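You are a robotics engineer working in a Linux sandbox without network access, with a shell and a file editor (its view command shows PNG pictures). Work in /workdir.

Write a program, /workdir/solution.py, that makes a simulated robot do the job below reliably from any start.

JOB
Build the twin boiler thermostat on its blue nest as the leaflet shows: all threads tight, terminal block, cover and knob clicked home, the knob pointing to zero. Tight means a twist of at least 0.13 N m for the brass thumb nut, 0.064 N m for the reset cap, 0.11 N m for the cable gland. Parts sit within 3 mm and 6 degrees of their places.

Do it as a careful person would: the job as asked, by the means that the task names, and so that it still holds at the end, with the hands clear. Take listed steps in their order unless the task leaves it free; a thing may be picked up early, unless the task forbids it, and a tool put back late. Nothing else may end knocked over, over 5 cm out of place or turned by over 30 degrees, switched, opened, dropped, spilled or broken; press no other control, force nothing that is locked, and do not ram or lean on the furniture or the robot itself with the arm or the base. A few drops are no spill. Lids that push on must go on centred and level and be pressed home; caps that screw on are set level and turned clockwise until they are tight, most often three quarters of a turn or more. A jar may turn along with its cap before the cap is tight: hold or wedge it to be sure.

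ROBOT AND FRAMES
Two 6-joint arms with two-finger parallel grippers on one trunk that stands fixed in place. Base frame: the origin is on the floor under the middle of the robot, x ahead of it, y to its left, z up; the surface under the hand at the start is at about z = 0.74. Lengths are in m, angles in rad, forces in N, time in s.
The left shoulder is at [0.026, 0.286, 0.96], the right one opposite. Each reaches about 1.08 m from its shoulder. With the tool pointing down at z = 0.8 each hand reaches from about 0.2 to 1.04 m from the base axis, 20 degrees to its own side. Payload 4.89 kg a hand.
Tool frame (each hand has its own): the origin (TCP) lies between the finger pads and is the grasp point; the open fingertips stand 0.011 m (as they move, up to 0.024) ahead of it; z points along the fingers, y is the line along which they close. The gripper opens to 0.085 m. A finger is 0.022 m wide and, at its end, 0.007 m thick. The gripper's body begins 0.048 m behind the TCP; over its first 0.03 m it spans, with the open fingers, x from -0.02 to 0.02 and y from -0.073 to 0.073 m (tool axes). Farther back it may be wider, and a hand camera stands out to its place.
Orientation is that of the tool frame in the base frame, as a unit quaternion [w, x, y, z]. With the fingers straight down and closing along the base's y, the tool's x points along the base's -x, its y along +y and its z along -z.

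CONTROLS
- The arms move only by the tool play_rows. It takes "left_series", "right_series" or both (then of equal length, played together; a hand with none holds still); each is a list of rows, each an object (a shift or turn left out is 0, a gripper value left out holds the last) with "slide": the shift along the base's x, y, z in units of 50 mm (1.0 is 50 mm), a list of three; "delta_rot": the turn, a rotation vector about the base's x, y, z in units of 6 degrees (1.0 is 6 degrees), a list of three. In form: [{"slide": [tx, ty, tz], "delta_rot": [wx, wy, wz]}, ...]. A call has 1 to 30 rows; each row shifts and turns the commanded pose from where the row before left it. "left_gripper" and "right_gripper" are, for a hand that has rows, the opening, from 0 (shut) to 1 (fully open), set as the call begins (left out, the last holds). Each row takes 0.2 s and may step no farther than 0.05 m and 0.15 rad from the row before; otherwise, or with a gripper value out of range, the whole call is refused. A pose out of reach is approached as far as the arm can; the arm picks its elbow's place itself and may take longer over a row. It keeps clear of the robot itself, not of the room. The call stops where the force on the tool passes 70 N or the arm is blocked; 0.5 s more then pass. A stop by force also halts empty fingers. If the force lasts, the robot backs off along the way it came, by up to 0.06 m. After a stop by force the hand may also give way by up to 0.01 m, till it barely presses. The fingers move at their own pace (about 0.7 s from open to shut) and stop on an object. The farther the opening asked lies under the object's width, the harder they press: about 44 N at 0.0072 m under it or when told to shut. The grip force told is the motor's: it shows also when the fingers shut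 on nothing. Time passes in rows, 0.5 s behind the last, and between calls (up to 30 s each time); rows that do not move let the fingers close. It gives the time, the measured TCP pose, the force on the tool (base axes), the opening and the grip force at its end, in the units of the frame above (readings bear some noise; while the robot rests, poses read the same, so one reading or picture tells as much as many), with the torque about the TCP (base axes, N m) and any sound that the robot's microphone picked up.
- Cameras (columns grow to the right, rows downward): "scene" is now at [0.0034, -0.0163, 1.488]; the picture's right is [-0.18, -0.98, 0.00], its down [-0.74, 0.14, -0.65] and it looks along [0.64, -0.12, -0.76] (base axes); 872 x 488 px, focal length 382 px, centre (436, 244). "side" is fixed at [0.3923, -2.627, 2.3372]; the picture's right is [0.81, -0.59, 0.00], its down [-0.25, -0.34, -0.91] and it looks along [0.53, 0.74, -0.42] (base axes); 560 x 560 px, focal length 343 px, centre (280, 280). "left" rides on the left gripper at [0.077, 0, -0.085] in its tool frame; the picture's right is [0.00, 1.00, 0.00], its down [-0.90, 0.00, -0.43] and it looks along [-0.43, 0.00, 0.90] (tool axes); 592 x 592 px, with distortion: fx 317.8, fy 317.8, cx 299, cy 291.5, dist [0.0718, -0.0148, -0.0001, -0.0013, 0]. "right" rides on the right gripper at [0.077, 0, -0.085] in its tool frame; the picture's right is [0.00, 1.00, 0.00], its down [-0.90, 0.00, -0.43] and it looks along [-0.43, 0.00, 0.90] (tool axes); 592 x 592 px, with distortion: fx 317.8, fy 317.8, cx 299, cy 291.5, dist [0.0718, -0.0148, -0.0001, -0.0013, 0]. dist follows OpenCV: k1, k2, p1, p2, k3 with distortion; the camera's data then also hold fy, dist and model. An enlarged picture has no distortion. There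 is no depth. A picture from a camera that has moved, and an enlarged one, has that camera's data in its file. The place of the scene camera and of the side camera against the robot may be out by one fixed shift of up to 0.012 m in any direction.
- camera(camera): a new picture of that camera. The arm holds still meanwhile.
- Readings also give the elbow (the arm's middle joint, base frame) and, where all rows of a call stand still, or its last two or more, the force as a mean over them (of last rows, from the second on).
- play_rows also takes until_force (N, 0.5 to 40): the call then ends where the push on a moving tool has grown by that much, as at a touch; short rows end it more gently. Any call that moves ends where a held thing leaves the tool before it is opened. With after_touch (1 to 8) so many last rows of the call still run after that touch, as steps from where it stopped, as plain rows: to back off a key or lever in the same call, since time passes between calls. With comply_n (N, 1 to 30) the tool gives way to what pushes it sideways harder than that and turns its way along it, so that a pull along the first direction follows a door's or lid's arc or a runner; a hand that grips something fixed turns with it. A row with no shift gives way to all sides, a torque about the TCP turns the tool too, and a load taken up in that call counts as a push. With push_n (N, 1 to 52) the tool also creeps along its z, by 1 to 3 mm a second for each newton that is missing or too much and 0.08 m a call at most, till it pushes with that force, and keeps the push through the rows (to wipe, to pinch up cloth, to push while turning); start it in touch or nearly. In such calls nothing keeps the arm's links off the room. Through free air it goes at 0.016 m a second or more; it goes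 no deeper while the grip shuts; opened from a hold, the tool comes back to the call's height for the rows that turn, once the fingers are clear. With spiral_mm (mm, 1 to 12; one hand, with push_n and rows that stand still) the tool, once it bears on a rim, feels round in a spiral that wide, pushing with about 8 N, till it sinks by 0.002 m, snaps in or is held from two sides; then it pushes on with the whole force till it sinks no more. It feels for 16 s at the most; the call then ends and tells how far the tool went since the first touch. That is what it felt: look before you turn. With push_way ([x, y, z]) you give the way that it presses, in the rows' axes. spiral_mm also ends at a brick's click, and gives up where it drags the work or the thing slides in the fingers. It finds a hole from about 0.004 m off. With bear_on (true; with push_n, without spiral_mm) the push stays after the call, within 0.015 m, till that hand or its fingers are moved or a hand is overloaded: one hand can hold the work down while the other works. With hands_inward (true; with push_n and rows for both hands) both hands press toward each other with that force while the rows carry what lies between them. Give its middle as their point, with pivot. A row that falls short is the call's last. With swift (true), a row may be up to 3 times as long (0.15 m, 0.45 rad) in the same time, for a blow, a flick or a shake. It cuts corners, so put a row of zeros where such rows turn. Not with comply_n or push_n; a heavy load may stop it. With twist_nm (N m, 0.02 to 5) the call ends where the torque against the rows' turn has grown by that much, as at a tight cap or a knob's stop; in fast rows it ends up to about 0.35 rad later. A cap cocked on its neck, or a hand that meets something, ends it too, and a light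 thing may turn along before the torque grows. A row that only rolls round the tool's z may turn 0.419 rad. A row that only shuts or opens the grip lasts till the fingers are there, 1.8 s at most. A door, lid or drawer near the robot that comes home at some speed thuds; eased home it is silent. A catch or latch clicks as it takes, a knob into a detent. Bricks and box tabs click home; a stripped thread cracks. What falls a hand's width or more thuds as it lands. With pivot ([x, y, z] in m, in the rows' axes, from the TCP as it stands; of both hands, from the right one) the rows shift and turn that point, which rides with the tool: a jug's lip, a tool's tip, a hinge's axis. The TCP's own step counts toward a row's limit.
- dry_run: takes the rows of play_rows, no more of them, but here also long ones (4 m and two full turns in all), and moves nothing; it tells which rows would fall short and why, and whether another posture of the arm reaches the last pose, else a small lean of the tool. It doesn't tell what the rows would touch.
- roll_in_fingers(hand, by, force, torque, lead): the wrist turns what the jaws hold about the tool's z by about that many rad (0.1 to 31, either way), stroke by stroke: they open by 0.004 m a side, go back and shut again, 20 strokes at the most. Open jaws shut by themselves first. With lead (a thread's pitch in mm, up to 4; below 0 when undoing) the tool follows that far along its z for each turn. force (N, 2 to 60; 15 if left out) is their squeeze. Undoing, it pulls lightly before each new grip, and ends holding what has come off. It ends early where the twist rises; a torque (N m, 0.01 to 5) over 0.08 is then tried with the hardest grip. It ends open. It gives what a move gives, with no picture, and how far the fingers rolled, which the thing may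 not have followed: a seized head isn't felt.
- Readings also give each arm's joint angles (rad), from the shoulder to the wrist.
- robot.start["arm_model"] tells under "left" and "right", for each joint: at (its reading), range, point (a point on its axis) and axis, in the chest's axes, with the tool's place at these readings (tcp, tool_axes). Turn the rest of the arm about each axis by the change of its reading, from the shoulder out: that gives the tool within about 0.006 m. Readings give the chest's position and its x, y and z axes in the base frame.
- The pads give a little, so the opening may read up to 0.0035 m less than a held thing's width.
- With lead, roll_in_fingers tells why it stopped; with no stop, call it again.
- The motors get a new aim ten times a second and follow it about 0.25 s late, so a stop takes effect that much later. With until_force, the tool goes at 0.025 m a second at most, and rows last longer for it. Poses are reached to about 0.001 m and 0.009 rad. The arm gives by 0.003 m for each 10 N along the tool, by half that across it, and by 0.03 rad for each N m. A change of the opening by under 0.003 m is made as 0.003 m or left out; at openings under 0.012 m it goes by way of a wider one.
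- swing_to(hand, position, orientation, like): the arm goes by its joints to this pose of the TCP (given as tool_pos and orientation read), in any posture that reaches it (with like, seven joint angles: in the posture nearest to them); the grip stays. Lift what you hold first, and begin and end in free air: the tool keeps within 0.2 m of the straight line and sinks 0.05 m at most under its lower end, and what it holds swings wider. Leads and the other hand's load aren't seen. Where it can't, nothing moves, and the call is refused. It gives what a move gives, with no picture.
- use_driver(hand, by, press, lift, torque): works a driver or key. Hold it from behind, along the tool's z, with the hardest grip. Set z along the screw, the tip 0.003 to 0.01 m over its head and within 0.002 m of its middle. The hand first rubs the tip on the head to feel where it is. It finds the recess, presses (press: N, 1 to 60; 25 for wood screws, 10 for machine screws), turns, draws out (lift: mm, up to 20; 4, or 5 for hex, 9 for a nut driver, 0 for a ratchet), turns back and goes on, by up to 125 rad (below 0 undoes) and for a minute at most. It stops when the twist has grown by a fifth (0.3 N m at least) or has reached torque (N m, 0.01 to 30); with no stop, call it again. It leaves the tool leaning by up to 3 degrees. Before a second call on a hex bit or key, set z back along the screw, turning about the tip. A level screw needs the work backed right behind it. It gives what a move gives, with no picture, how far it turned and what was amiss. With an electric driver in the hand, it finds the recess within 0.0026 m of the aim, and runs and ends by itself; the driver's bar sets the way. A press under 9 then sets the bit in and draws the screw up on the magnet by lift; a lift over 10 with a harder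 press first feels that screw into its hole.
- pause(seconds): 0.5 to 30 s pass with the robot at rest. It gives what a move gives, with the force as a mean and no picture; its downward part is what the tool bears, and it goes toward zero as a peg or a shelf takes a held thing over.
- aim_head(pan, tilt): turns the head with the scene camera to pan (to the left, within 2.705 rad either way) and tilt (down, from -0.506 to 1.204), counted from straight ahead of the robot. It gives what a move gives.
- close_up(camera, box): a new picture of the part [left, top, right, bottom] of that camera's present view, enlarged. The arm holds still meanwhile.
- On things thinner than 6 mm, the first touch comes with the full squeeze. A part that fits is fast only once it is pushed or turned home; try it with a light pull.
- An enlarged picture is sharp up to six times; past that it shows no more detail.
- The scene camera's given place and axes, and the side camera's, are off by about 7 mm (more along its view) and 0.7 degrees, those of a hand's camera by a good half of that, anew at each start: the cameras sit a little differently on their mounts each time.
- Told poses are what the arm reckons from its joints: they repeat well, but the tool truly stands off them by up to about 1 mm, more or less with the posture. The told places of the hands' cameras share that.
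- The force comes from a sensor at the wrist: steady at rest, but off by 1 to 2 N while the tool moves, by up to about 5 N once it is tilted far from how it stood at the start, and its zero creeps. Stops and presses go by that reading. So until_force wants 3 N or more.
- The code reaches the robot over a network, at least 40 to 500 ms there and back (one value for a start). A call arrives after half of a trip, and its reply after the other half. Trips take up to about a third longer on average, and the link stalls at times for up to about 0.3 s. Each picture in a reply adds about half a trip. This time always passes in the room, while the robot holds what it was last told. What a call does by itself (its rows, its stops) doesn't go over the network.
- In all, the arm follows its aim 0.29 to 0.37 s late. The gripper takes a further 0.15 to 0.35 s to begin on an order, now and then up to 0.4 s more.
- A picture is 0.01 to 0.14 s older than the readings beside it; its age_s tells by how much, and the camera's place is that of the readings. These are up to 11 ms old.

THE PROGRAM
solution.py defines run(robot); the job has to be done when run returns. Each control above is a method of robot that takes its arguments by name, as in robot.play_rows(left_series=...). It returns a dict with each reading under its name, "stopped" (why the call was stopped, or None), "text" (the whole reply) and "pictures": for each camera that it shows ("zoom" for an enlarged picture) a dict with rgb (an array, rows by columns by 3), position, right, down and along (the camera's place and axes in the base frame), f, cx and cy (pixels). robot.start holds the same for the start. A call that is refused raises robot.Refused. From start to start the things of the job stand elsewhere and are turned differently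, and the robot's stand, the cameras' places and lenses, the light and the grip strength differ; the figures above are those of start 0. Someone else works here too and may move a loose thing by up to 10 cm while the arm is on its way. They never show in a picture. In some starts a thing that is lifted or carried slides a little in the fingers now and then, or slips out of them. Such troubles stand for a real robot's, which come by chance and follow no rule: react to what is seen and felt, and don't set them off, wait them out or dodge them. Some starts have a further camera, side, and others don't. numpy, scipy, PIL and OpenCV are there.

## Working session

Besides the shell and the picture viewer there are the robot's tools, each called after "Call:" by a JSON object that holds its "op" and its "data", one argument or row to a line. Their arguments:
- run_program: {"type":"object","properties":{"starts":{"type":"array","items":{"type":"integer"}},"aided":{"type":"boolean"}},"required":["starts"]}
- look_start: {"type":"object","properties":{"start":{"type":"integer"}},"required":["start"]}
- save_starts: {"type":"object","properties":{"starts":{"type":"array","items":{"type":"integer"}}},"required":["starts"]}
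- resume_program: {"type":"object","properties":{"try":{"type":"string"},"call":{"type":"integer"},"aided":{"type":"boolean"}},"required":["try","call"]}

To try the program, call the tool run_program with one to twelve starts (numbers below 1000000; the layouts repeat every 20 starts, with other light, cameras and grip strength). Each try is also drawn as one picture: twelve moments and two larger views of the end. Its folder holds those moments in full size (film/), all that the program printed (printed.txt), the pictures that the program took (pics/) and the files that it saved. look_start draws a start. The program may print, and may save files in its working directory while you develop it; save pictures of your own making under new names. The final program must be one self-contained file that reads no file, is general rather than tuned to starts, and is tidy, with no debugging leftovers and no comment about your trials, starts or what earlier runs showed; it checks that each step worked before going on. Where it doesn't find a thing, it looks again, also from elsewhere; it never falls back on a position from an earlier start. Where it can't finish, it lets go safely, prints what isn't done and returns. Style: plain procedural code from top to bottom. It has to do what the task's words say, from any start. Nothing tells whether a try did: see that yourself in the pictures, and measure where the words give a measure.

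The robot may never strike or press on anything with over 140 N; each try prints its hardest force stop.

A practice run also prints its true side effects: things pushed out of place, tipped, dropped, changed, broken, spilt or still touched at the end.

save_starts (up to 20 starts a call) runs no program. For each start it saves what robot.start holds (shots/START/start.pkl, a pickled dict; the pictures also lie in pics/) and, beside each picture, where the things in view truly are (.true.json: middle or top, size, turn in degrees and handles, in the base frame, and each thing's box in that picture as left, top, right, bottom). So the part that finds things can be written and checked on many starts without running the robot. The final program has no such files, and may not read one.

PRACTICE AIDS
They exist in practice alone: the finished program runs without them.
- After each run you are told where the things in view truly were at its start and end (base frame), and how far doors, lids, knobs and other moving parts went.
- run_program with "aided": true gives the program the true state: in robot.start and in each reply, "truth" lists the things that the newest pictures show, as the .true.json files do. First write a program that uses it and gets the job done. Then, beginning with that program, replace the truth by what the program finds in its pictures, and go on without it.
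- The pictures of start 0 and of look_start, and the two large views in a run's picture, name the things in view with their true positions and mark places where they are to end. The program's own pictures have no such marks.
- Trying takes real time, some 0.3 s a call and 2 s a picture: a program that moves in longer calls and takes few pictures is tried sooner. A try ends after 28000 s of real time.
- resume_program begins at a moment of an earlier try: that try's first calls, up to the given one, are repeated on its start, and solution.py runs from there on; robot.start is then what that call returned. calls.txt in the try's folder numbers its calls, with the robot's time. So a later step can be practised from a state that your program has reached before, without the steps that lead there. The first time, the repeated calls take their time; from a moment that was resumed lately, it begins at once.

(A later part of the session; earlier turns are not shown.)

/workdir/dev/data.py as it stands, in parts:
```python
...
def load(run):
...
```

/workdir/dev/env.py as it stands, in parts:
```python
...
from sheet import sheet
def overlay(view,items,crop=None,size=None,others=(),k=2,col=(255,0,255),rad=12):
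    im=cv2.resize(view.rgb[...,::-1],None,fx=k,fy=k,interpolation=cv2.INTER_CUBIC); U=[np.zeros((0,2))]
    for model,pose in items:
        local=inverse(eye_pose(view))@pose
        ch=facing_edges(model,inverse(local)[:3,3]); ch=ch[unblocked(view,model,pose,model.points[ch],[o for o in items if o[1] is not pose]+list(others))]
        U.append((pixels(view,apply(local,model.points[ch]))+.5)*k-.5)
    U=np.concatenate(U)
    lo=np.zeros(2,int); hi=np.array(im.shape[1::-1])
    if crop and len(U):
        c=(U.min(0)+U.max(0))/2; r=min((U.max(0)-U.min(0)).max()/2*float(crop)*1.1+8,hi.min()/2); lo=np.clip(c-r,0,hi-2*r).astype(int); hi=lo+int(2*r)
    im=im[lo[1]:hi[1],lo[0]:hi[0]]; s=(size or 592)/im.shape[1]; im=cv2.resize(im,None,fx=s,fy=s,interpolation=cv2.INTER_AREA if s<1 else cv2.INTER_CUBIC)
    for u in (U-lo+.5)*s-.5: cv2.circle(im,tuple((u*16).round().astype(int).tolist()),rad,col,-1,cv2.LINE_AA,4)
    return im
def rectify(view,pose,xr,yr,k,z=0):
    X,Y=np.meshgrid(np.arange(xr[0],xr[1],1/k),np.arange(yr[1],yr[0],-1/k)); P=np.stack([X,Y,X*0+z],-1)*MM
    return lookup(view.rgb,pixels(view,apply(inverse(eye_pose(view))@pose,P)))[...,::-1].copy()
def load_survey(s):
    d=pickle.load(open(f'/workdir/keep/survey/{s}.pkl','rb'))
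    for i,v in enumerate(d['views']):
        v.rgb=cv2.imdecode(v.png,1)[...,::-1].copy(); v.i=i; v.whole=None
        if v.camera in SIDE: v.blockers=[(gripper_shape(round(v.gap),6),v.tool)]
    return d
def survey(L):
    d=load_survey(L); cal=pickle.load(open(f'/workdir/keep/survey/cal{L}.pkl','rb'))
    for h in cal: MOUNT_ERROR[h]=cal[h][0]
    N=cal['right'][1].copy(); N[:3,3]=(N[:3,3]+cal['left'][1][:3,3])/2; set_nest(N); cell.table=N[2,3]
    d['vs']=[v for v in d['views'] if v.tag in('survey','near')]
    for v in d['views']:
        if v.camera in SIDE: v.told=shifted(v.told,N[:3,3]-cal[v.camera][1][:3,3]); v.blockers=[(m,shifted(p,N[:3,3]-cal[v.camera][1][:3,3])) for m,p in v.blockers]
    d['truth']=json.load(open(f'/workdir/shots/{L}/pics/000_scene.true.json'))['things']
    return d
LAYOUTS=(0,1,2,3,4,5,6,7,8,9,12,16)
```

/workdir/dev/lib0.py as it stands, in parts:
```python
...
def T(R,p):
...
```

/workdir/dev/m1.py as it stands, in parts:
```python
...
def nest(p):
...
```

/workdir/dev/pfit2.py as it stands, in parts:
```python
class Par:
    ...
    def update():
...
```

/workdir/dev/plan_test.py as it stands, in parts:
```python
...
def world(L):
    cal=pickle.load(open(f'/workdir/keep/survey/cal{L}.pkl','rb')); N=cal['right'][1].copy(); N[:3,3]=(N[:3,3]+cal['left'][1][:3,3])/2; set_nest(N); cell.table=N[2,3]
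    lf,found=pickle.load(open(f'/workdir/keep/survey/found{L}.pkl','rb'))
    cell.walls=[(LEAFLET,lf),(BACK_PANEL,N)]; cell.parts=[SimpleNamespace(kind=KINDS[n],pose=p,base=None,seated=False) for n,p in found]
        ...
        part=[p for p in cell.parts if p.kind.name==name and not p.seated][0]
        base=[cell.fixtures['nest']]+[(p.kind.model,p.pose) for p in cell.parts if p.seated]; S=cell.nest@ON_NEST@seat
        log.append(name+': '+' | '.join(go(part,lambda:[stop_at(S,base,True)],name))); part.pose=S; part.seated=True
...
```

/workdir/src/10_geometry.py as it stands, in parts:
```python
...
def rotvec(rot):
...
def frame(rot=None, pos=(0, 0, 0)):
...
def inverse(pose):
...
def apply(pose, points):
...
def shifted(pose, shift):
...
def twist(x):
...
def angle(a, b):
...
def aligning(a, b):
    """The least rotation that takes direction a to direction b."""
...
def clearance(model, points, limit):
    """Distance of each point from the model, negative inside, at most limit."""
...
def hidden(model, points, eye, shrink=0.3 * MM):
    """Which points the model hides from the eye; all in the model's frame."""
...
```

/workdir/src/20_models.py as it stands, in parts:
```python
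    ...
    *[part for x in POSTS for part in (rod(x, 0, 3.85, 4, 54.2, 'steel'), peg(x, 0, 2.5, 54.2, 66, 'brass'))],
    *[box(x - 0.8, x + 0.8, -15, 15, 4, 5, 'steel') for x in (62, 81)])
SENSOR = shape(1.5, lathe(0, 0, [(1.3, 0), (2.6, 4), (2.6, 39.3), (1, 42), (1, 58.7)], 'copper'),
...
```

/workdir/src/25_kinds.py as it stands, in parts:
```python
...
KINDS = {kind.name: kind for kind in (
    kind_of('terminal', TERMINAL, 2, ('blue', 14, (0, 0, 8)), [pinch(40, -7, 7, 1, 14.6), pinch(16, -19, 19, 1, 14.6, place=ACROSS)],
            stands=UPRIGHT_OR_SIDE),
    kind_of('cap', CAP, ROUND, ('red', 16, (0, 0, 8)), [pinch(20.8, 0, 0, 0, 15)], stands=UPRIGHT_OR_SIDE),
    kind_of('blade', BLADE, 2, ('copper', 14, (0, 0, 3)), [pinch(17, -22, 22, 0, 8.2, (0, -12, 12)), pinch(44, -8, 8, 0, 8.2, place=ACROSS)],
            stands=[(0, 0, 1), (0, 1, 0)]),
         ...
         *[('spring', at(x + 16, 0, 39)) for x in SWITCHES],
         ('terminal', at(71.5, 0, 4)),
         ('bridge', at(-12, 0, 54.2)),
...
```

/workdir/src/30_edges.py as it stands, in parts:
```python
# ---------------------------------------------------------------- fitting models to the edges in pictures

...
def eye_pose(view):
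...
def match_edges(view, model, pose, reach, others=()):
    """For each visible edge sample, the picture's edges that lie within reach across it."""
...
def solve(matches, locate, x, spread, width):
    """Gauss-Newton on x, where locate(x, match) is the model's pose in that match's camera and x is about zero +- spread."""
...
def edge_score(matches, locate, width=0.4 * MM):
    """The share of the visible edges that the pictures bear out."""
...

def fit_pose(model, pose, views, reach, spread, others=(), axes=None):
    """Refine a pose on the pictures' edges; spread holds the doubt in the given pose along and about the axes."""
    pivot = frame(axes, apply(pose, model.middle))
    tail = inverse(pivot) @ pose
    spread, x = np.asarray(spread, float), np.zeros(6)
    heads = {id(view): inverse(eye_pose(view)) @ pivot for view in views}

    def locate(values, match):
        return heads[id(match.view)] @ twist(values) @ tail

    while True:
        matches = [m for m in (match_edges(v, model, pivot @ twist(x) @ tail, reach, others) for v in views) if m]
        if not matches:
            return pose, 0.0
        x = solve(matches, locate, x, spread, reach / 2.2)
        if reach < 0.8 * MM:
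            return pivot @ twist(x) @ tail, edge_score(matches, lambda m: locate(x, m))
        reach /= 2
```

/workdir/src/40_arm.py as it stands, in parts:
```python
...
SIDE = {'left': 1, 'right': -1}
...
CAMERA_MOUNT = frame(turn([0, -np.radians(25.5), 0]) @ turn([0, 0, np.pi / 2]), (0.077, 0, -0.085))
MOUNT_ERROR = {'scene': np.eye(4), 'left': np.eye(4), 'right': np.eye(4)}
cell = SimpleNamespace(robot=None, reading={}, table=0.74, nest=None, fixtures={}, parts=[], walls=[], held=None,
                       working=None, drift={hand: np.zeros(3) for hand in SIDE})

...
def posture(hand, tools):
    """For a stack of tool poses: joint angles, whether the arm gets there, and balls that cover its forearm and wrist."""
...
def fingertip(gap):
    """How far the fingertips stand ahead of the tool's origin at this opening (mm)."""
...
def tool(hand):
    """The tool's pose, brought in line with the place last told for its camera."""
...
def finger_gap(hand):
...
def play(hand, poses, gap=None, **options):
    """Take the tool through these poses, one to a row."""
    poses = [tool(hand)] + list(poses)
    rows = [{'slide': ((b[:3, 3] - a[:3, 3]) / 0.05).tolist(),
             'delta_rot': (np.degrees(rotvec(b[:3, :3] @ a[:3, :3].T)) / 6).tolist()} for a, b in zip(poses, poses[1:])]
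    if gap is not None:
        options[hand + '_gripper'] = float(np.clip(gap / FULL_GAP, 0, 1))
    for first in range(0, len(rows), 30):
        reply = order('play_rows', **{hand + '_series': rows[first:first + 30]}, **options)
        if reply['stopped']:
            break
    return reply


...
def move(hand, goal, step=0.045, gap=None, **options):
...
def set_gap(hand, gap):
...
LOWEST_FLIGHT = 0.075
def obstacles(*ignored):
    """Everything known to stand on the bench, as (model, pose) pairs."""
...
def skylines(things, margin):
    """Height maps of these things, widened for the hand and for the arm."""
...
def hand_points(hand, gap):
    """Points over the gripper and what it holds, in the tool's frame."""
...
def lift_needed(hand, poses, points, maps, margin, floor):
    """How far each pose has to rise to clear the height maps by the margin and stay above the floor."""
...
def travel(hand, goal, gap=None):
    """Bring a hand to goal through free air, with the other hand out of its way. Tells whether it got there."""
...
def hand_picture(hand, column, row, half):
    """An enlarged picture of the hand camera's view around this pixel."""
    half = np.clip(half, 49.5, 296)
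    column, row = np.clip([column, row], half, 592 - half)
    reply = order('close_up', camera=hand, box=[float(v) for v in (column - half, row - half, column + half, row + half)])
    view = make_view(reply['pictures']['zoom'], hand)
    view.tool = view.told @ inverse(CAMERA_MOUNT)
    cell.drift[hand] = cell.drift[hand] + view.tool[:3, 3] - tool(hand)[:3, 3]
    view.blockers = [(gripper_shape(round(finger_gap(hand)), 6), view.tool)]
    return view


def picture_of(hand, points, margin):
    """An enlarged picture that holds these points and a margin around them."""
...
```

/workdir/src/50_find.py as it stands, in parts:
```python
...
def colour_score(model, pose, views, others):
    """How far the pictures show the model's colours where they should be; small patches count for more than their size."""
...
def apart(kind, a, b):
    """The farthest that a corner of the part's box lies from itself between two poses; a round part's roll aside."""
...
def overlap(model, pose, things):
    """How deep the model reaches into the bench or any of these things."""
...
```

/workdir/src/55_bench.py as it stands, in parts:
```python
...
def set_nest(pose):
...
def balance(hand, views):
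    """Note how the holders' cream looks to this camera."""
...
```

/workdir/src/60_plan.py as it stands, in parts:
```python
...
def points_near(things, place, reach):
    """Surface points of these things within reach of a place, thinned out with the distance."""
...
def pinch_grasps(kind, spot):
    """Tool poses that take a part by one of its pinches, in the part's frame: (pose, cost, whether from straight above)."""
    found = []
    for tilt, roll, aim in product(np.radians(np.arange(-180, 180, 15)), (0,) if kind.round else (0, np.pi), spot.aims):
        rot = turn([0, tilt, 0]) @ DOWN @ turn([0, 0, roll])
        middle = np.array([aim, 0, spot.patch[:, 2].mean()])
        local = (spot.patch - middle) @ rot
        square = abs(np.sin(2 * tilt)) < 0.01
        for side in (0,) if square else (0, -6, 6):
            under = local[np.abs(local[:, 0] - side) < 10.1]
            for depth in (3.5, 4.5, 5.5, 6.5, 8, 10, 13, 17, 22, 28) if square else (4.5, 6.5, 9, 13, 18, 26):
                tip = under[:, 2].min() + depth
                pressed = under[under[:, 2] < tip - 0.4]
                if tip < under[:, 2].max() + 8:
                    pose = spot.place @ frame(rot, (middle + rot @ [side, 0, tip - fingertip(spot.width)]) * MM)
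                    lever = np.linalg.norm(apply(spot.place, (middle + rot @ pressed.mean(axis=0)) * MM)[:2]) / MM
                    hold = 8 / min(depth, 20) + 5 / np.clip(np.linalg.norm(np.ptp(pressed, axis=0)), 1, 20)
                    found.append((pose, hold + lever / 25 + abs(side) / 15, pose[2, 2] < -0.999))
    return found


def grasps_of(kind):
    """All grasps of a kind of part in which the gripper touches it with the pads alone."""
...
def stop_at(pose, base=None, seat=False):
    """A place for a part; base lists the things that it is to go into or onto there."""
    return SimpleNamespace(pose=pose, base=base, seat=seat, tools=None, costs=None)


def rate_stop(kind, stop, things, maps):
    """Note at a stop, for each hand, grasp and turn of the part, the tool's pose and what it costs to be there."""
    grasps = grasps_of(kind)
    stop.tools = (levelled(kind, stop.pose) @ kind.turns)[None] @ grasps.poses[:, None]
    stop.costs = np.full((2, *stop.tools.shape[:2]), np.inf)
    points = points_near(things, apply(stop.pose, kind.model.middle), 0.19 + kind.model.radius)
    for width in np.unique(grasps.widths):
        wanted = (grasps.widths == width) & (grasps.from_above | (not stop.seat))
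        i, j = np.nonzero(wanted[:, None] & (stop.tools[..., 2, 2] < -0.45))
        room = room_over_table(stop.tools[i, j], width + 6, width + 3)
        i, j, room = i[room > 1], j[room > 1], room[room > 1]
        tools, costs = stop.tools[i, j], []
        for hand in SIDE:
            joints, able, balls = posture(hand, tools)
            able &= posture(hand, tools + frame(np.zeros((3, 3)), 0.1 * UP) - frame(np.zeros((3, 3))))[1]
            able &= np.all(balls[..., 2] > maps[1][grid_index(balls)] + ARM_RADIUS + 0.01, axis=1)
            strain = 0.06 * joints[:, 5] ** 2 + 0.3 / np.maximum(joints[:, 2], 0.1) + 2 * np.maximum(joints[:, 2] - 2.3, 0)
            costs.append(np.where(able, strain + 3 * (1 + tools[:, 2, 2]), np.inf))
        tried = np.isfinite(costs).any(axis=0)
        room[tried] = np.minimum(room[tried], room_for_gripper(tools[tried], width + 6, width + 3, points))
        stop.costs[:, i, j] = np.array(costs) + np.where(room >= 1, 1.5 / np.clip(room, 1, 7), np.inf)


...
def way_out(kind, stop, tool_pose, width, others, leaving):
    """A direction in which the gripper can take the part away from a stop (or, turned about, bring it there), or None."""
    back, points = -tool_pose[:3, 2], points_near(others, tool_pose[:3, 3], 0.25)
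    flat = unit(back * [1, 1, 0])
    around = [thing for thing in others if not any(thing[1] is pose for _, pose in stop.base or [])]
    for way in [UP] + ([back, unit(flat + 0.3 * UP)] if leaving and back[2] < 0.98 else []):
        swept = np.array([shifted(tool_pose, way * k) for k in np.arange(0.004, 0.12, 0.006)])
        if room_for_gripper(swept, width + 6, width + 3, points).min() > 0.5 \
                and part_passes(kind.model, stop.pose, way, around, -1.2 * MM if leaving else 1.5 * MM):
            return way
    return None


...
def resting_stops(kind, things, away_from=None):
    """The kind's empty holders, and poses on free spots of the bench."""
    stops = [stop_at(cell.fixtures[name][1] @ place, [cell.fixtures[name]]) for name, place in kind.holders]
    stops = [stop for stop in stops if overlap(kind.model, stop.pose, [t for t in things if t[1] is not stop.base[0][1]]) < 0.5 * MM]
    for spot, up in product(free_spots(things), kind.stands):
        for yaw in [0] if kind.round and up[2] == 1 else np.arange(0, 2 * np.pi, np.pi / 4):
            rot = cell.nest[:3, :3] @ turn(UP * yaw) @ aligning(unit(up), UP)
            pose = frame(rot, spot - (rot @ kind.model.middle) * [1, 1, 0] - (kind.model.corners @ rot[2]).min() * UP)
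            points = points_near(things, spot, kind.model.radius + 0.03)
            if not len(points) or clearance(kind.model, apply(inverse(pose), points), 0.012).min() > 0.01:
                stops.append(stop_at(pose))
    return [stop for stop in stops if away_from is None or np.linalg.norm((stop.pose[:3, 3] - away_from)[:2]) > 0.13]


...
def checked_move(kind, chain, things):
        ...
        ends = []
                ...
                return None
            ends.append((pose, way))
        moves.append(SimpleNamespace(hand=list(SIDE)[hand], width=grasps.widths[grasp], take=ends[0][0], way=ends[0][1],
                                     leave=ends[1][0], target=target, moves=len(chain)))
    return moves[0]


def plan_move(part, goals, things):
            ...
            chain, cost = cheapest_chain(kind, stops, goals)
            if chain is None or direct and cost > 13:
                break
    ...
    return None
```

View /workdir/view/s.jpg

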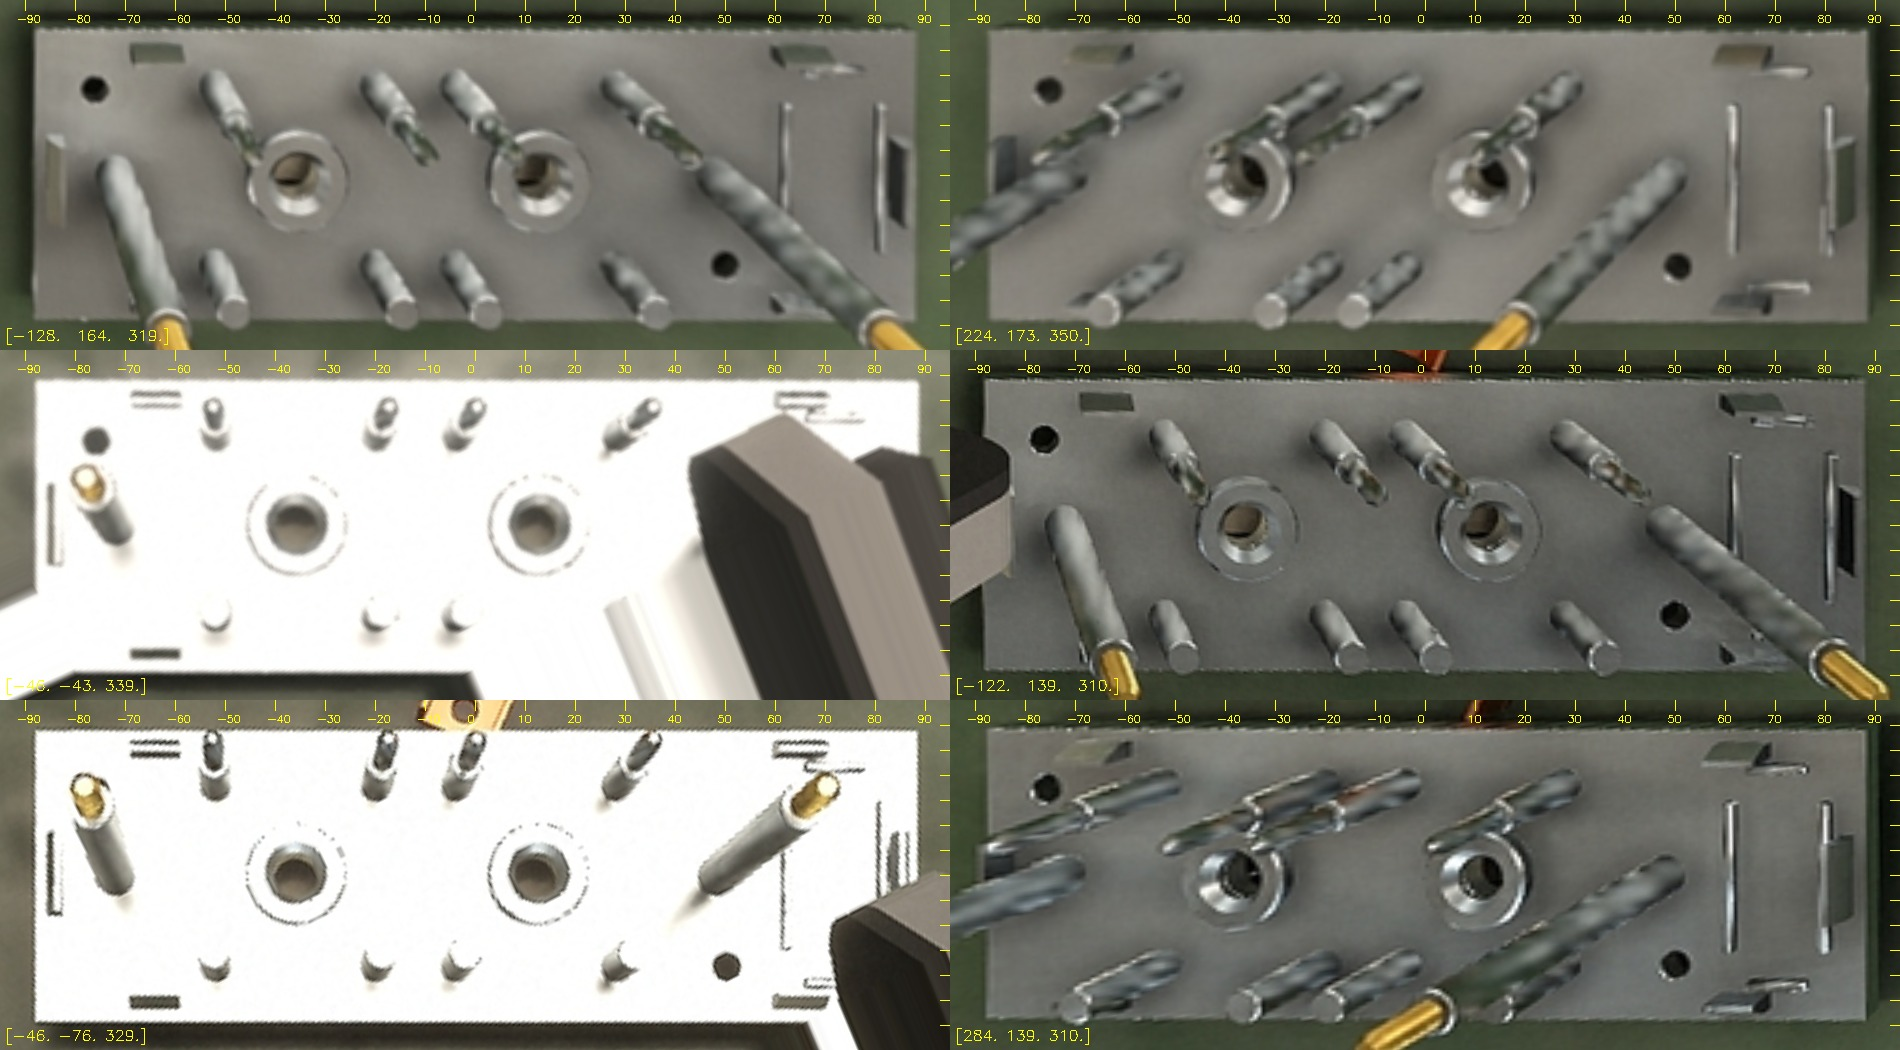

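```bash
cd /workdir && export OMP_NUM_THREADS=1 OPENBLAS_NUM_THREADS=1 && python3 - <<'E'
import re
def sub(f,a,b,n=1):
    s=open(f).read(); assert a in s,(f,a); open(f,'w').write(s.replace(a,b) if n==0 else s.replace(a,b,n))
sub('src/20_models.py',"    *[box(x - 0.8, x + 0.8, -15, 15, 4, 5, 'steel') for x in (62, 81)])",
"""    *[box(x - 0.8, x + 0.8, -15, 15, 4, 5, 'steel') for x in (61.4, 80.6)],
    *[box(x - 5, x + 5, y - 1.2, y + 1.2, 4, 8.5, 'steel') for x in (-64, 64) for y in (-24.8, 24.8)],
    *[box(x - 1.2, x + 1.2, -8, 8, 4, 8.5, 'steel') for x in (-83.8, 83.8)])""")
sub('src/25_kinds.py',"at(71.5, 0, 4)","at(71, 0, 4)")
# planner: base is a fixture's name
sub('src/60_plan.py','''    """A place for a part; base lists the things that it is to go into or onto there."""''','''    """A place for a part; base names the fixture that it is to go into or onto there."""''')
sub('src/60_plan.py','''def rate_stop(''','''def base_things(name):
    """A fixture and the parts that are built onto it."""
    built = [(part.kind.model, part.pose) for part in cell.parts if part.seated and name == 'nest']
    return [cell.fixtures[name], *built] if name else []


def rate_stop(''')
sub('src/60_plan.py',"for _, pose in stop.base or [])]","for _, pose in base_things(stop.base))]")
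sub('src/60_plan.py',"""    stops = [stop_at(cell.fixtures[name][1] @ place, [cell.fixtures[name]]) for name, place in kind.holders]
    stops = [stop for stop in stops if overlap(kind.model, stop.pose, [t for t in things if t[1] is not stop.base[0][1]]) < 0.5 * MM]
""","""    stops = [stop_at(cell.fixtures[name][1] @ place, name) for name, place in kind.holders]
    stops = [stop for stop in stops if overlap(kind.model, stop.pose, [t for t in things if t is not cell.fixtures[stop.base]]) < 0.5 * MM]
""")
sub('src/60_plan.py',"""        for side in (0,) if square else (0, -6, 6):
            under = local[np.abs(local[:, 0] - side) < 10.1]
            for depth in (3.5, 4.5, 5.5, 6.5, 8, 10, 13, 17, 22, 28) if square else (4.5, 6.5, 9, 13, 18, 26):
""","""        depths = (3.5, 4.5, 5.5, 6.5, 8, 10, 13, 17, 22, 28) if square else (4.5, 6.5, 9, 13, 18, 26)
        for side in (0,) if square or spot.width > 50 else (0, -6, 6):
            under = local[np.abs(local[:, 0] - side) < 10.1]
            for depth in (12, 20) if spot.width > 50 else depths:
""")
sub('dev/plan_test.py',"base=[cell.fixtures['nest']]+[(p.kind.model,p.pose) for p in cell.parts if p.seated]; ","base='nest'; ")
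E
cat >> dev/plan_test.py <<'E'
E
V=1 python3 dev/plan_test.py 0; python3 - <<'E'
exec(open('/workdir/dev/env.py').read())
for k in KINDS.values(): g=grasps_of(k); print(k.name,len(g.poses),g.from_above.sum(),g.costs.min().round(2),g.costs[g.from_above].min().round(2))
E
```

```text
0 65 s
   stage: r w36 z68.0 3>2 c17 7s | l w36 z71.9 47v>30^ c11
   stage: l w36 z68.0 3>1 c18 7s | l w36 z70.7 61^>15v c11
   chassis: l w42 z6.5 9>0 c6
   sensor: l w36 z68.2 0>0 c8
   sensor: l w36 z68.2 0>0 c9
   deck: l w48 z3.5 0>0 c7
   deck: r w48 z3.5 1>0 c7
   pin: l w12 z16.3 0>0 c9
   pin: l w12 z16.3 0>0 c9
   blade: l w17 z2.7 2>0 c7
   blade: r w44 z11.5 61^>60^ way0.5 c20 5s | r w17 z2.7 0>0 c7
   spring: r w10 z8.8 0>0 c9
   spring: r w10 z8.8 0>0 c9
   terminal: r w40 z6.6 1>0 c7
   bridge: r w31 z-1.7 5>0 c6
   nut: l w20 z3.7 2>0 c8
   nut: r w20 z3.7 10v>0 c7
   cover: r w71 z35.6 45v>45^ c22 14s | r w58 z63.1 45v>45^ c13 12s | r w58 z51.0 0>0 c6
   gland: r w23 z20.5 12v>14^ c22 | r w23 z11.1 46v>45^ c15 | r w23 z11.3 0>0 c6
   cap: r w21 z5.0 1>0 c6
   bezel: r w44 z2.7 1>0 c9
   knob: r w28 z10.5 1>0 c6
terminal 1528 32 0.65 0.72
cap 284 9 0.73 0.73
blade 2916 56 0.65 0.87
pin 238 7 1.26 1.26
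spring 276 8 0.82 0.85
nut 238 7 1.19 1.19
chassis 86 14 1.32 1.35
bridge 2516 70 0.65 0.87
cover 724 20 0.65 0.65
deck 4526 96 0.65 0.72
sensor 209 7 1.31 1.31
gland 244 8 0.96 0.96
knob 1884 60 0.65 0.65
bezel 238 7 1.31 1.31
```

```bash
cd /workdir && export OMP_NUM_THREADS=1 OPENBLAS_NUM_THREADS=1 && python3 - <<'E'
def sub(f,a,b,n=1):
    s=open(f).read(); assert a in s,(f,a); open(f,'w').write(s.replace(a,b) if n==0 else s.replace(a,b,n))
s=open('src/30_edges.py').read()
s=s[:s.index('def fit_pose(')]+'''def fit_group(things, pivot, views, reach, spread, others=()):
    """The motion that brings rigidly joined things onto the pictures' edges, and how well they then agree.
    spread holds the doubt in their given poses, along and about the pivot's axes."""
    spread, x, tails = np.asarray(spread, float), np.zeros(6), [inverse(pivot) @ pose for _, pose in things]

    def locate(values, match):
        return match.head @ twist(values) @ match.tail

    while True:
        moved, matches = [(model, pivot @ twist(x) @ tail) for (model, _), tail in zip(things, tails)], []
        for view, (i, (model, pose)) in product(views, enumerate(moved)):
            match = match_edges(view, model, pose, reach, [*others, *moved[:i], *moved[i + 1:]])
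            if match:
                match.head, match.tail = inverse(eye_pose(view)) @ pivot, tails[i]
                matches.append(match)
        if not matches:
            return np.eye(4), 0.0
        x = solve(matches, locate, x, spread, reach / 2.2)
        if reach < 0.8 * MM:
            return pivot @ twist(x) @ inverse(pivot), edge_score(matches, lambda m: locate(x, m))
        reach /= 2


def fit_pose(model, pose, views, reach, spread, others=()):
    """A pose refined on the pictures' edges, and how well they bear it out."""
    motion, score = fit_group([(model, pose)], frame(pos=apply(pose, model.middle)), views, reach, spread, others)
    return motion @ pose, score
'''
open('src/30_edges.py','w').write(s)
sub('src/40_arm.py',"working=None, drift={hand: np.zeros(3) for hand in SIDE})","working=None, drift={hand: np.zeros(3) for hand in SIDE}, offset={hand: np.zeros(3) for hand in SIDE})")
sub('src/40_arm.py',"""    view.tool = view.told @ inverse(CAMERA_MOUNT)
""","""    view.told = shifted(view.told, cell.offset[hand])
    view.tool = view.told @ inverse(CAMERA_MOUNT)
""")
sub('src/40_arm.py',"""view.tool)]
    return view
""","""view.tool)]
    if cell.held is not None and cell.held.hand == hand:
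        view.blockers.append((cell.held.kind.model, view.tool @ cell.held.in_hand))
    return view
""")
sub('src/60_plan.py',"""            ends.append((pose, way))
        moves.append(SimpleNamespace(hand=list(SIDE)[hand], width=grasps.widths[grasp], take=ends[0][0], way=ends[0][1],
                                     leave=ends[1][0], target=target, moves=len(chain)))
""","""            ends.append((pose, way))
        (take, way), (leave, _) = ends
        moves.append(SimpleNamespace(hand=list(SIDE)[hand], width=grasps.widths[grasp], take=take, way=way, leave=leave,
                                     wanted=leave @ inverse(take) @ source.pose, target=target, moves=len(chain)))
""")
sub('src/60_plan.py',"direct and cost > 13","direct and cost > 16")
E
cat > src/70_handle.py <<'E'


# ---------------------------------------------------------------- taking a part and putting it down


def part_picture(hand, kind, pose, margin=6 * MM):
    return picture_of(hand, apply(pose, kind.model.corners), margin)


def refit(kind, pose, views, reach, spread, others=()):
    """As fit_pose, but a round part keeps its roll."""
    new, score = fit_pose(kind.model, pose, views, reach, spread, others)
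    return (frame(aligning(pose[:3, 2], new[:3, 2]) @ pose[:3, :3], new[:3, 3]) if kind.round else new), score


def settled(kind, pose):
    """The pose set exactly on one of the part's flat sides if it stands that way on the bench, and whether it does."""
    up = max(np.eye(3), key=lambda axis: abs(axis @ pose[2, :3]))
    up = pose[:3, :3] @ up * np.sign(up @ pose[2, :3])
    on_bench = apply(pose, kind.model.corners)[:, 2].min() < cell.table + 2 * MM
    if not on_bench or angle(up, UP) > min(0.1, 1.2 * MM / kind.model.radius) or kind.round and abs(pose[2, 2]) < 0.9:
        return pose, False
    pivot = frame(pos=apply(pose, kind.model.middle))
    return pivot @ frame(aligning(up, UP)) @ inverse(pivot) @ pose, True


def relocate(part, views, reach):
    """Fit a part that lies where it was last seen to new pictures. Tells whether they bear it out."""
    pose, flat = settled(part.kind, part.pose)
    tilt = 0.002 if flat else 0.04
    others = obstacles(part)
    pose, score = refit(part.kind, pose, views, reach, [0.003, 0.003, 0.001, tilt, tilt, 0.08], others)
    there = score > 0.3 and colour_score(part.kind.model, pose, views, others) > 0.15
    if there:
        part.pose = pose
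    return there


def riding(view):
    """A hand's picture as taken in the frame of its tool."""
    return SimpleNamespace(**{**vars(view), 'told': CAMERA_MOUNT, 'blockers': [(view.blockers[0][0], np.eye(4))]})


def look_in_hand(part, gripped_now=False):
    """Measure how the held part sits between the fingers. Tells whether it is there."""
    view = riding(part_picture(part.hand, part.kind, tool(part.hand) @ part.in_hand))
    if gripped_now:
        part.in_hand, part.clarity = refit(part.kind, part.in_hand, [view], 2.5 * MM, [0.0005, 0.002, 0.0002, 0.01, 0.01, 0.05])
        part.first_look = refit(part.kind, part.in_hand, [view], 1.4 * MM, [0.003, 0.001, 0.003, 0.02, 0.1, 0.02])[0], part.in_hand
        return True
    loose, score = refit(part.kind, part.first_look[0], [view], 5 * MM, [0.003, 0.001, 0.003, 0.02, 0.1, 0.02])
    slide = loose @ inverse(part.first_look[0])
    if apart(part.kind, slide @ part.first_look[1], part.in_hand) > 0.7 * MM:
        part.in_hand = slide @ part.first_look[1]
    return score > 0.5 * part.clarity


def clear_pose(hand, pose, way, gap, least=0.03):
    """The nearest pose along way at which the hand is above everything, or None if the arm doesn't get there."""
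    poses = np.array([shifted(pose, way * k) for k in np.arange(least, 0.3, 0.005)])
    lifts = lift_needed(hand, poses, hand_points(hand, gap), skylines(obstacles(), 0.02), 0.02, cell.table + LOWEST_FLIGHT)
    good = np.flatnonzero((lifts == 0) & posture(hand, poses)[1])
    return poses[good[0]] if len(good) else None


def feel_to(hand, goal, force=6.0, step=0.005):
    """Go straight to goal unless something is met. Tells whether nothing was."""
    return not move(hand, goal, step, until_force=force)['stopped']


def withdraw(hand, way, distance):
    """Back a hand away, slowly at first."""
    start = tool(hand)
    steps = np.concatenate([[0.002, 0.005, 0.01, 0.018], np.arange(0.03, distance, 0.02), [distance]])
    return not play(hand, [shifted(start, way * k) for k in steps[steps <= distance]])['stopped']


def take(part, plan):
    """Look at a part, grip it as planned and lift it. Tells whether it is in the hand."""
    hand, gap, back = plan.hand, plan.width + 6, -plan.take[:3, 2]
    grip, planned = inverse(part.pose) @ plan.take, part.pose
    entry = clear_pose(hand, plan.take, back, gap, 0.06)
    if entry is None or not travel(hand, entry, gap):
        return False
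    views = [part_picture(hand, part.kind, part.pose, 10 * MM)]
    if not relocate(part, views, 3 * MM):
        part.pose = None
        return False
    if apart(part.kind, planned, part.pose) > 3 * MM:
        return False
    rise = np.linalg.norm(entry[:3, 3] - plan.take[:3, 3])
    move(hand, shifted(part.pose @ grip, back * 0.05), 0.025)
    free = feel_to(hand, shifted(part.pose @ grip, back * 0.015))
    if free:
        views.append(part_picture(hand, part.kind, part.pose))
        free = relocate(part, views, 1.4 * MM) and feel_to(hand, part.pose @ grip, step=0.004)
    if free:
        set_gap(hand, max(plan.width - 5, 0))
    if not free or not -4 < finger_gap(hand) - plan.width < 1.5:
        set_gap(hand, gap)
        withdraw(hand, back, rise)
        return False
    cell.held, part.hand, part.in_hand, part.width = part, hand, inverse(tool(hand)) @ part.pose, plan.width
    part.base, part.seated = None, False
    look_in_hand(part, gripped_now=True)
    return withdraw(hand, plan.way, 0.07 if plan.way[2] > 0.99 else 0.12)


def base_picture(hand, part, wanted):
    reach = min(part.kind.model.radius + 0.04, 0.1)
    foot = apply(wanted, part.kind.model.middle)
    return picture_of(hand, foot + reach * np.array(list(product((-1, 1), (-1, 1), (0,)))) @ cell.nest[:3, :3].T * 0.8, 0.01)


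def lookout(part, wanted, things):
    """A pose above the place where the held part is wanted from which the camera sees past the part."""
    points = points_near(things, wanted[:3, 3], part.kind.model.radius + 0.03)[::20]
    for side in (0, 0.05, -0.05, 0.09, -0.09, 0.13, -0.13, 0):
        pose = clear_pose(part.hand, wanted @ inverse(part.in_hand) @ frame(pos=(0, side, 0)), UP, part.width)
        if pose is not None:
            back = inverse(pose @ part.in_hand)
            if not len(points) or hidden(part.kind.model, apply(back, points), apply(back @ pose, CAMERA_MOUNT[:3, 3])).mean() < 0.3:
                break
    return pose


def hover_height(model, pose, things):
    """How far above this pose a part is still 5 mm from the things that it goes onto."""
    points = points_near(things, apply(pose, model.middle), model.radius + 0.1)
    for height in np.arange(0.1, 0.008, -0.001):
        if clearance(model, apply(inverse(shifted(pose, height * UP)), points), 6 * MM).min(initial=1) < 5 * MM:
            return height + MM
    return 0.008


def bring(part, plan):
    """Carry the held part to just above its place and line it up. Gives the part's pose there, or None."""
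    hand, wanted, things = part.hand, plan.wanted, base_things(plan.target.base)
    pose = lookout(part, wanted, things)
    if pose is None or not travel(hand, pose) or not look_in_hand(part):
        return None
    views, height = [], hover_height(part.kind.model, wanted, things)
    for closer in (True, False):
        if things:
            views.append(base_picture(hand, part, wanted))
            motion, _ = fit_group(things, frame(pos=plan.wanted[:3, 3]), views, 2.5 * MM, [0.002, 0.002, 0.001, 0.001, 0.001, 0.01])
            wanted = motion @ plan.wanted
        goal = shifted(wanted @ inverse(part.in_hand), height * UP)
        if closer:
            if not travel(hand, shifted(goal, 0.015 * UP)) or not feel_to(hand, goal) or not look_in_hand(part):
                return None
    move(hand, goal)
    return wanted


def lower(part, wanted, force):
    """Let the held part down until it bears on something. Gives its height over the place where it is wanted."""
    goal = wanted @ inverse(part.in_hand)
    feel_to(part.hand, shifted(goal, -0.007 * UP), force, 0.003)
    return tool(part.hand)[2, 3] - goal[2, 3]


def let_go(part):
    """Open the fingers and draw them away from the part."""
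    hand = part.hand
    part.pose, cell.held = tool(hand) @ part.in_hand, None
    set_gap(hand, part.width + 6)
    withdraw(hand, -tool(hand)[:3, 2], 0.06)


def put(part, plan):
    """Set the held part down as planned and look whether it stayed there."""
    wanted = bring(part, plan)
    if wanted is None:
        return False
    short = lower(part, wanted, 8 if plan.target.base else 4)
    print('  short', round(short * 1000, 2))
    if plan.target.seat:
        fasten(part, wanted, short)
    let_go(part)
    there = relocate(part, [part_picture(part.hand, part.kind, part.pose, 10 * MM)], 3 * MM)
    print('  there', there, apart(part.kind, part.pose, wanted) * 1000)
    part.base, part.seated = plan.target.base, plan.target.seat
    if plan.target.base:
        part.pose = plan.wanted
    return there


def fasten(part, wanted, short):
    hand = part.hand
    if part.kind.name in ('terminal', 'cover', 'knob'):
        play(hand, [tool(hand)] * 10, max(part.width - 9, 0), push_n=35)
        print('  pushed', (tool(hand) @ part.in_hand - wanted)[2, 3] * 1000)
    if part.kind.name in ('nut', 'gland', 'cap'):
        order('roll_in_fingers', hand=hand, by=25, force=20, torque={'nut': 0.18, 'gland': 0.15, 'cap': 0.09}[part.kind.name], lead=1.0)
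        print('  rolled', (tool(hand) @ part.in_hand - wanted)[2, 3] * 1000)
E
cat > dev/harness.py <<'E'

# ================================================================ DEV HARNESS
import os, sys, pickle, time, glob
sys.path.insert(0,'/workdir/dev')
np.set_printoptions(precision=2,suppress=True,linewidth=170)
_src=open('/workdir/dev/env.py').read(); exec(_src[_src.index('def overlay'):_src.index('def rectify')])
H=SimpleNamespace(n=0,t=0,log=open('log.txt','w'),pic=0,start=int(os.getcwd().split('start')[-1].split('_')[0]),t0=time.time(),last=None)
os.makedirs('ov',exist_ok=True); os.makedirs('vw',exist_ok=True)
_print=print
def print(*a,**k):
    _print(*a,**k); _print(*a,file=H.log,flush=True)
def log(*a): _print(*a,file=H.log,flush=True)
_order=order
def order(name,**a):
    r=_order(name,**a); H.n+=1; H.t=r.get('t',H.t); H.last=r
    if name!='close_up':
        h=a.get('hand') or ('left' if 'left_series' in a else 'right')
        rest={k:(len(v) if k.endswith('series') else round(v,3) if isinstance(v,float) else v) for k,v in a.items()}
        extra={k:v for k,v in r.items() if not k.startswith(('left','right','chest','head','pictures','text','truth')) and k!='t' and v}
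        p=apply(inverse(cell.nest),tool(h)[:3,3])*1000 if cell.nest is not None else 0
        log(f"    #{H.n} {H.t:.1f} {name} {rest} -> {p} F{np.array(r[h+'_ft_force']).round(1)} Tz{r[h+'_wrist_torque'][2]:.3f} gap{finger_gap(h):.1f} g{r[h+'_gripper_force']:.0f}",extra or '')
        if name!='play_rows' or 'push_n' in a or 'twist_nm' in a or 'ound' in r['text']: log('       |',' / '.join(l for l in r['text'].split('\n') if not l.startswith(('left_','right_','chest','head','t:','truth')))[:700])
    return r
MODELS={id(k.model):n for n,k in KINDS.items()}; MODELS.update({id(m):n for n,(m,_) in FIXTURES.items()})
def keepview(v):
    if not hasattr(v,'file'):
        v.file=f'vw/{H.n}.pkl'
    return v.file
def delta(new,old,model):
    d=(apply(new,model.middle)-apply(old,model.middle))*1000; return f"d{d} r{np.degrees(rotvec(new[:3,:3]@old[:3,:3].T))}"
def snap(tag,view,items,others=()):
    im=overlay(view,items,None,420,others,k=1,rad=9); cv2.putText(im,f'{H.n} {tag}',(3,14),0,.5,(0,255,255),1,cv2.LINE_AA)
    H.pic+=1; cv2.imwrite(f'ov/{H.n:04d}_{H.pic:04d}_{tag.split()[0]}.jpg',im,[cv2.IMWRITE_JPEG_QUALITY,85])
def dump(tag,**kw):
    def enc(x):
        if isinstance(x,SimpleNamespace) and hasattr(x,'rgb'):
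            return dict(view=1,png=cv2.imencode('.jpg',x.rgb[...,::-1],[cv2.IMWRITE_JPEG_QUALITY,97,cv2.IMWRITE_JPEG_SAMPLING_FACTOR,cv2.IMWRITE_JPEG_SAMPLING_FACTOR_444])[1],f=x.f,centre=x.centre,told=x.told,camera=x.camera,blockers=enc(x.blockers),tool=getattr(x,'tool',None),gap=finger_gap(x.camera) if x.camera in SIDE else 0)
        if isinstance(x,SimpleNamespace) and hasattr(x,'slabs'): return ('model',MODELS.get(id(x),'leaflet' if x is LEAFLET else 'panel' if x is BACK_PANEL else 'gripper'))
        if isinstance(x,(list,tuple)): return [enc(y) for y in x]
        return x
    pickle.dump(dict({k:enc(v) for k,v in kw.items()},mount=dict(MOUNT_ERROR),cream=dict(CREAM),nest=cell.nest),open(f'vw/{H.n:04d}_{H.pic:04d}_{tag}.pkl','wb'))
_refit=refit
def refit(kind,pose,views,reach,spread,others=()):
    new,s=_refit(kind,pose,views,reach,spread,others); ride=views[-1].told is CAMERA_MOUNT
    log(f"      fit {kind.name}{' in hand' if ride else ''} v{len(views)} {delta(new,pose,kind.model)} s{s:.2f}"+(f" at {apply(new,kind.model.middle)*1000}" if ride else ''))
    snap(f"{kind.name}{' hand' if ride else ''} {s:.2f}",views[-1],[(kind.model,new)],others); dump(kind.name,views=views,pose=pose,new=new,others=others,ride=ride); return new,s
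_fit_group=fit_group
def fit_group(things,pivot,views,reach,spread,others=()):
    m,s=_fit_group(things,pivot,views,reach,spread,others)
    if sys._getframe(1).f_code.co_name!='fit_pose':
        log(f"      group v{len(views)} d{(apply(m,pivot[:3,3])-pivot[:3,3])*1000} r{np.degrees(rotvec(m[:3,:3]))} s{s:.2f}")
        snap(f'group {s:.2f}',views[-1],[(a,m@b) for a,b in things]); dump('group',views=views,things=things,pivot=pivot,motion=m)
    return m,s
_plan_move=plan_move
def plan_move(part,goals,things):
    t=time.time(); m=_plan_move(part,goals,things)
    tl=lambda T:f"{np.degrees(np.arccos(min(1,-T[2,2]))):.0f}"
    if m is None: print('  no plan',part.kind.name)
    else: print(f"  [{H.n} t{H.t:.0f} r{time.time()-H.t0:.0f}] plan {part.kind.name} at {apply(inverse(cell.nest)@part.pose,part.kind.model.middle)*1000} {m.hand} w{m.width:.0f} z{apply(inverse(part.pose)@m.take,[0,0,fingertip(m.width)*MM])[2]*1000:.1f} {tl(m.take)}>{tl(m.leave)} way{m.way[2]:.1f} n{m.moves} to {m.target.base} c{m.cost:.0f} {time.time()-t:.0f}s")
    return m
def checkpoint(tag):
    if cell.held is not None: return
    st={k:v for k,v in vars(cell).items() if k not in('robot','parts','walls','fixtures','views')}
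    st['parts']=[{**vars(p),'kind':p.kind.name} for p in cell.parts]; st['leaflet']=cell.walls[0][1]
    os.makedirs('/workdir/keep/ck',exist_ok=True); pickle.dump((st,dict(MOUNT_ERROR),dict(CREAM),H.n),open(f'/workdir/keep/ck/{H.start}_{H.t:.2f}.pkl','wb'))
    print(f'CHECKPOINT call {H.n} t {H.t:.2f} {tag}')
def restore(robot):
    H.t=robot.start['t']
    if H.t==0: return False
    f=min(glob.glob(f'/workdir/keep/ck/{H.start}_*.pkl'),key=lambda f:abs(float(f.split('_')[-1][:-4])-H.t)); print('restore',f,H.t)
    st,m,c,H.n=pickle.load(open(f,'rb')); MOUNT_ERROR.update(m); CREAM.update(c); lf=st.pop('leaflet'); parts=st.pop('parts'); vars(cell).update(st); set_nest(cell.nest)
    cell.walls=[(LEAFLET,lf),(BACK_PANEL,cell.nest)]; cell.parts=[SimpleNamespace(**{**p,'kind':KINDS[p['kind']]}) for p in parts]
    cell.reading.update({k:v for k,v in robot.start.items() if k.startswith(tuple(SIDE))}); return True
def cached_survey():
    exec(_src[_src.index('def load_survey'):_src.index('LAYOUTS=')].replace("    d['truth']=","    #"),globals())
    L=H.start%20; d=survey(L); cal=pickle.load(open(f'/workdir/keep/survey/cal{L}.pkl','rb'))
    for h in SIDE: balance(h,[v for v in d['vs'] if v.camera==h]); cell.offset[h]=cell.nest[:3,3]-cal[h][1][:3,3]; cell.drift[h]=cell.offset[h].copy()
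    lf,found=pickle.load(open(f'/workdir/keep/survey/found{L}.pkl','rb')); cell.working='right'
    cell.walls=[(LEAFLET,lf),(BACK_PANEL,cell.nest)]; cell.parts=[SimpleNamespace(kind=KINDS[n],pose=p,base=None,seated=False) for n,p in found]
E
cat > dev/main1.py <<'E'
def shift_part(part,goals):
    for _ in range(5):
        plan=plan_move(part,goals(),obstacles(part))
        if plan is None: return False
        if not take(part,plan):
            print('  take failed')
            if part.pose is None or cell.held: return False
            continue
        if not put(part,plan): print('  put failed'); return cell.held is None and plan.moves==1
        if plan.moves==1: return True
        checkpoint('hop')
def run(robot):
    cell.robot=robot; cell.reading=dict(robot.start)
    if not restore(robot): cached_survey()
    for part in [p for p in cell.parts if p.kind.name=='sensor' and not p.base]:
        if not shift_part(part,lambda:[s for s in resting_stops(part.kind,obstacles(part)) if s.base]): return
        checkpoint('staged')
    for name,seat in STEPS[sum(p.seated for p in cell.parts):UPTO]:
        part=[p for p in cell.parts if p.kind.name==name and not p.seated][0]
        if not shift_part(part,lambda:[stop_at(cell.nest@ON_NEST@seat,'nest',True)]): return
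        checkpoint(name)
E
cat > dev/build.sh <<'E'
#!/bin/bash
# build.sh [main file] [extra python line]
cd /workdir; cat src/*.py > solution.py
if [ -n "$1" ]; then cat dev/harness.py dev/$1.py >> solution.py; echo "$2" >> solution.py; fi
python3 -m py_compile solution.py
E
chmod +x dev/build.sh; dev/build.sh main1 "UPTO=5"
```

```text
(no output)
```

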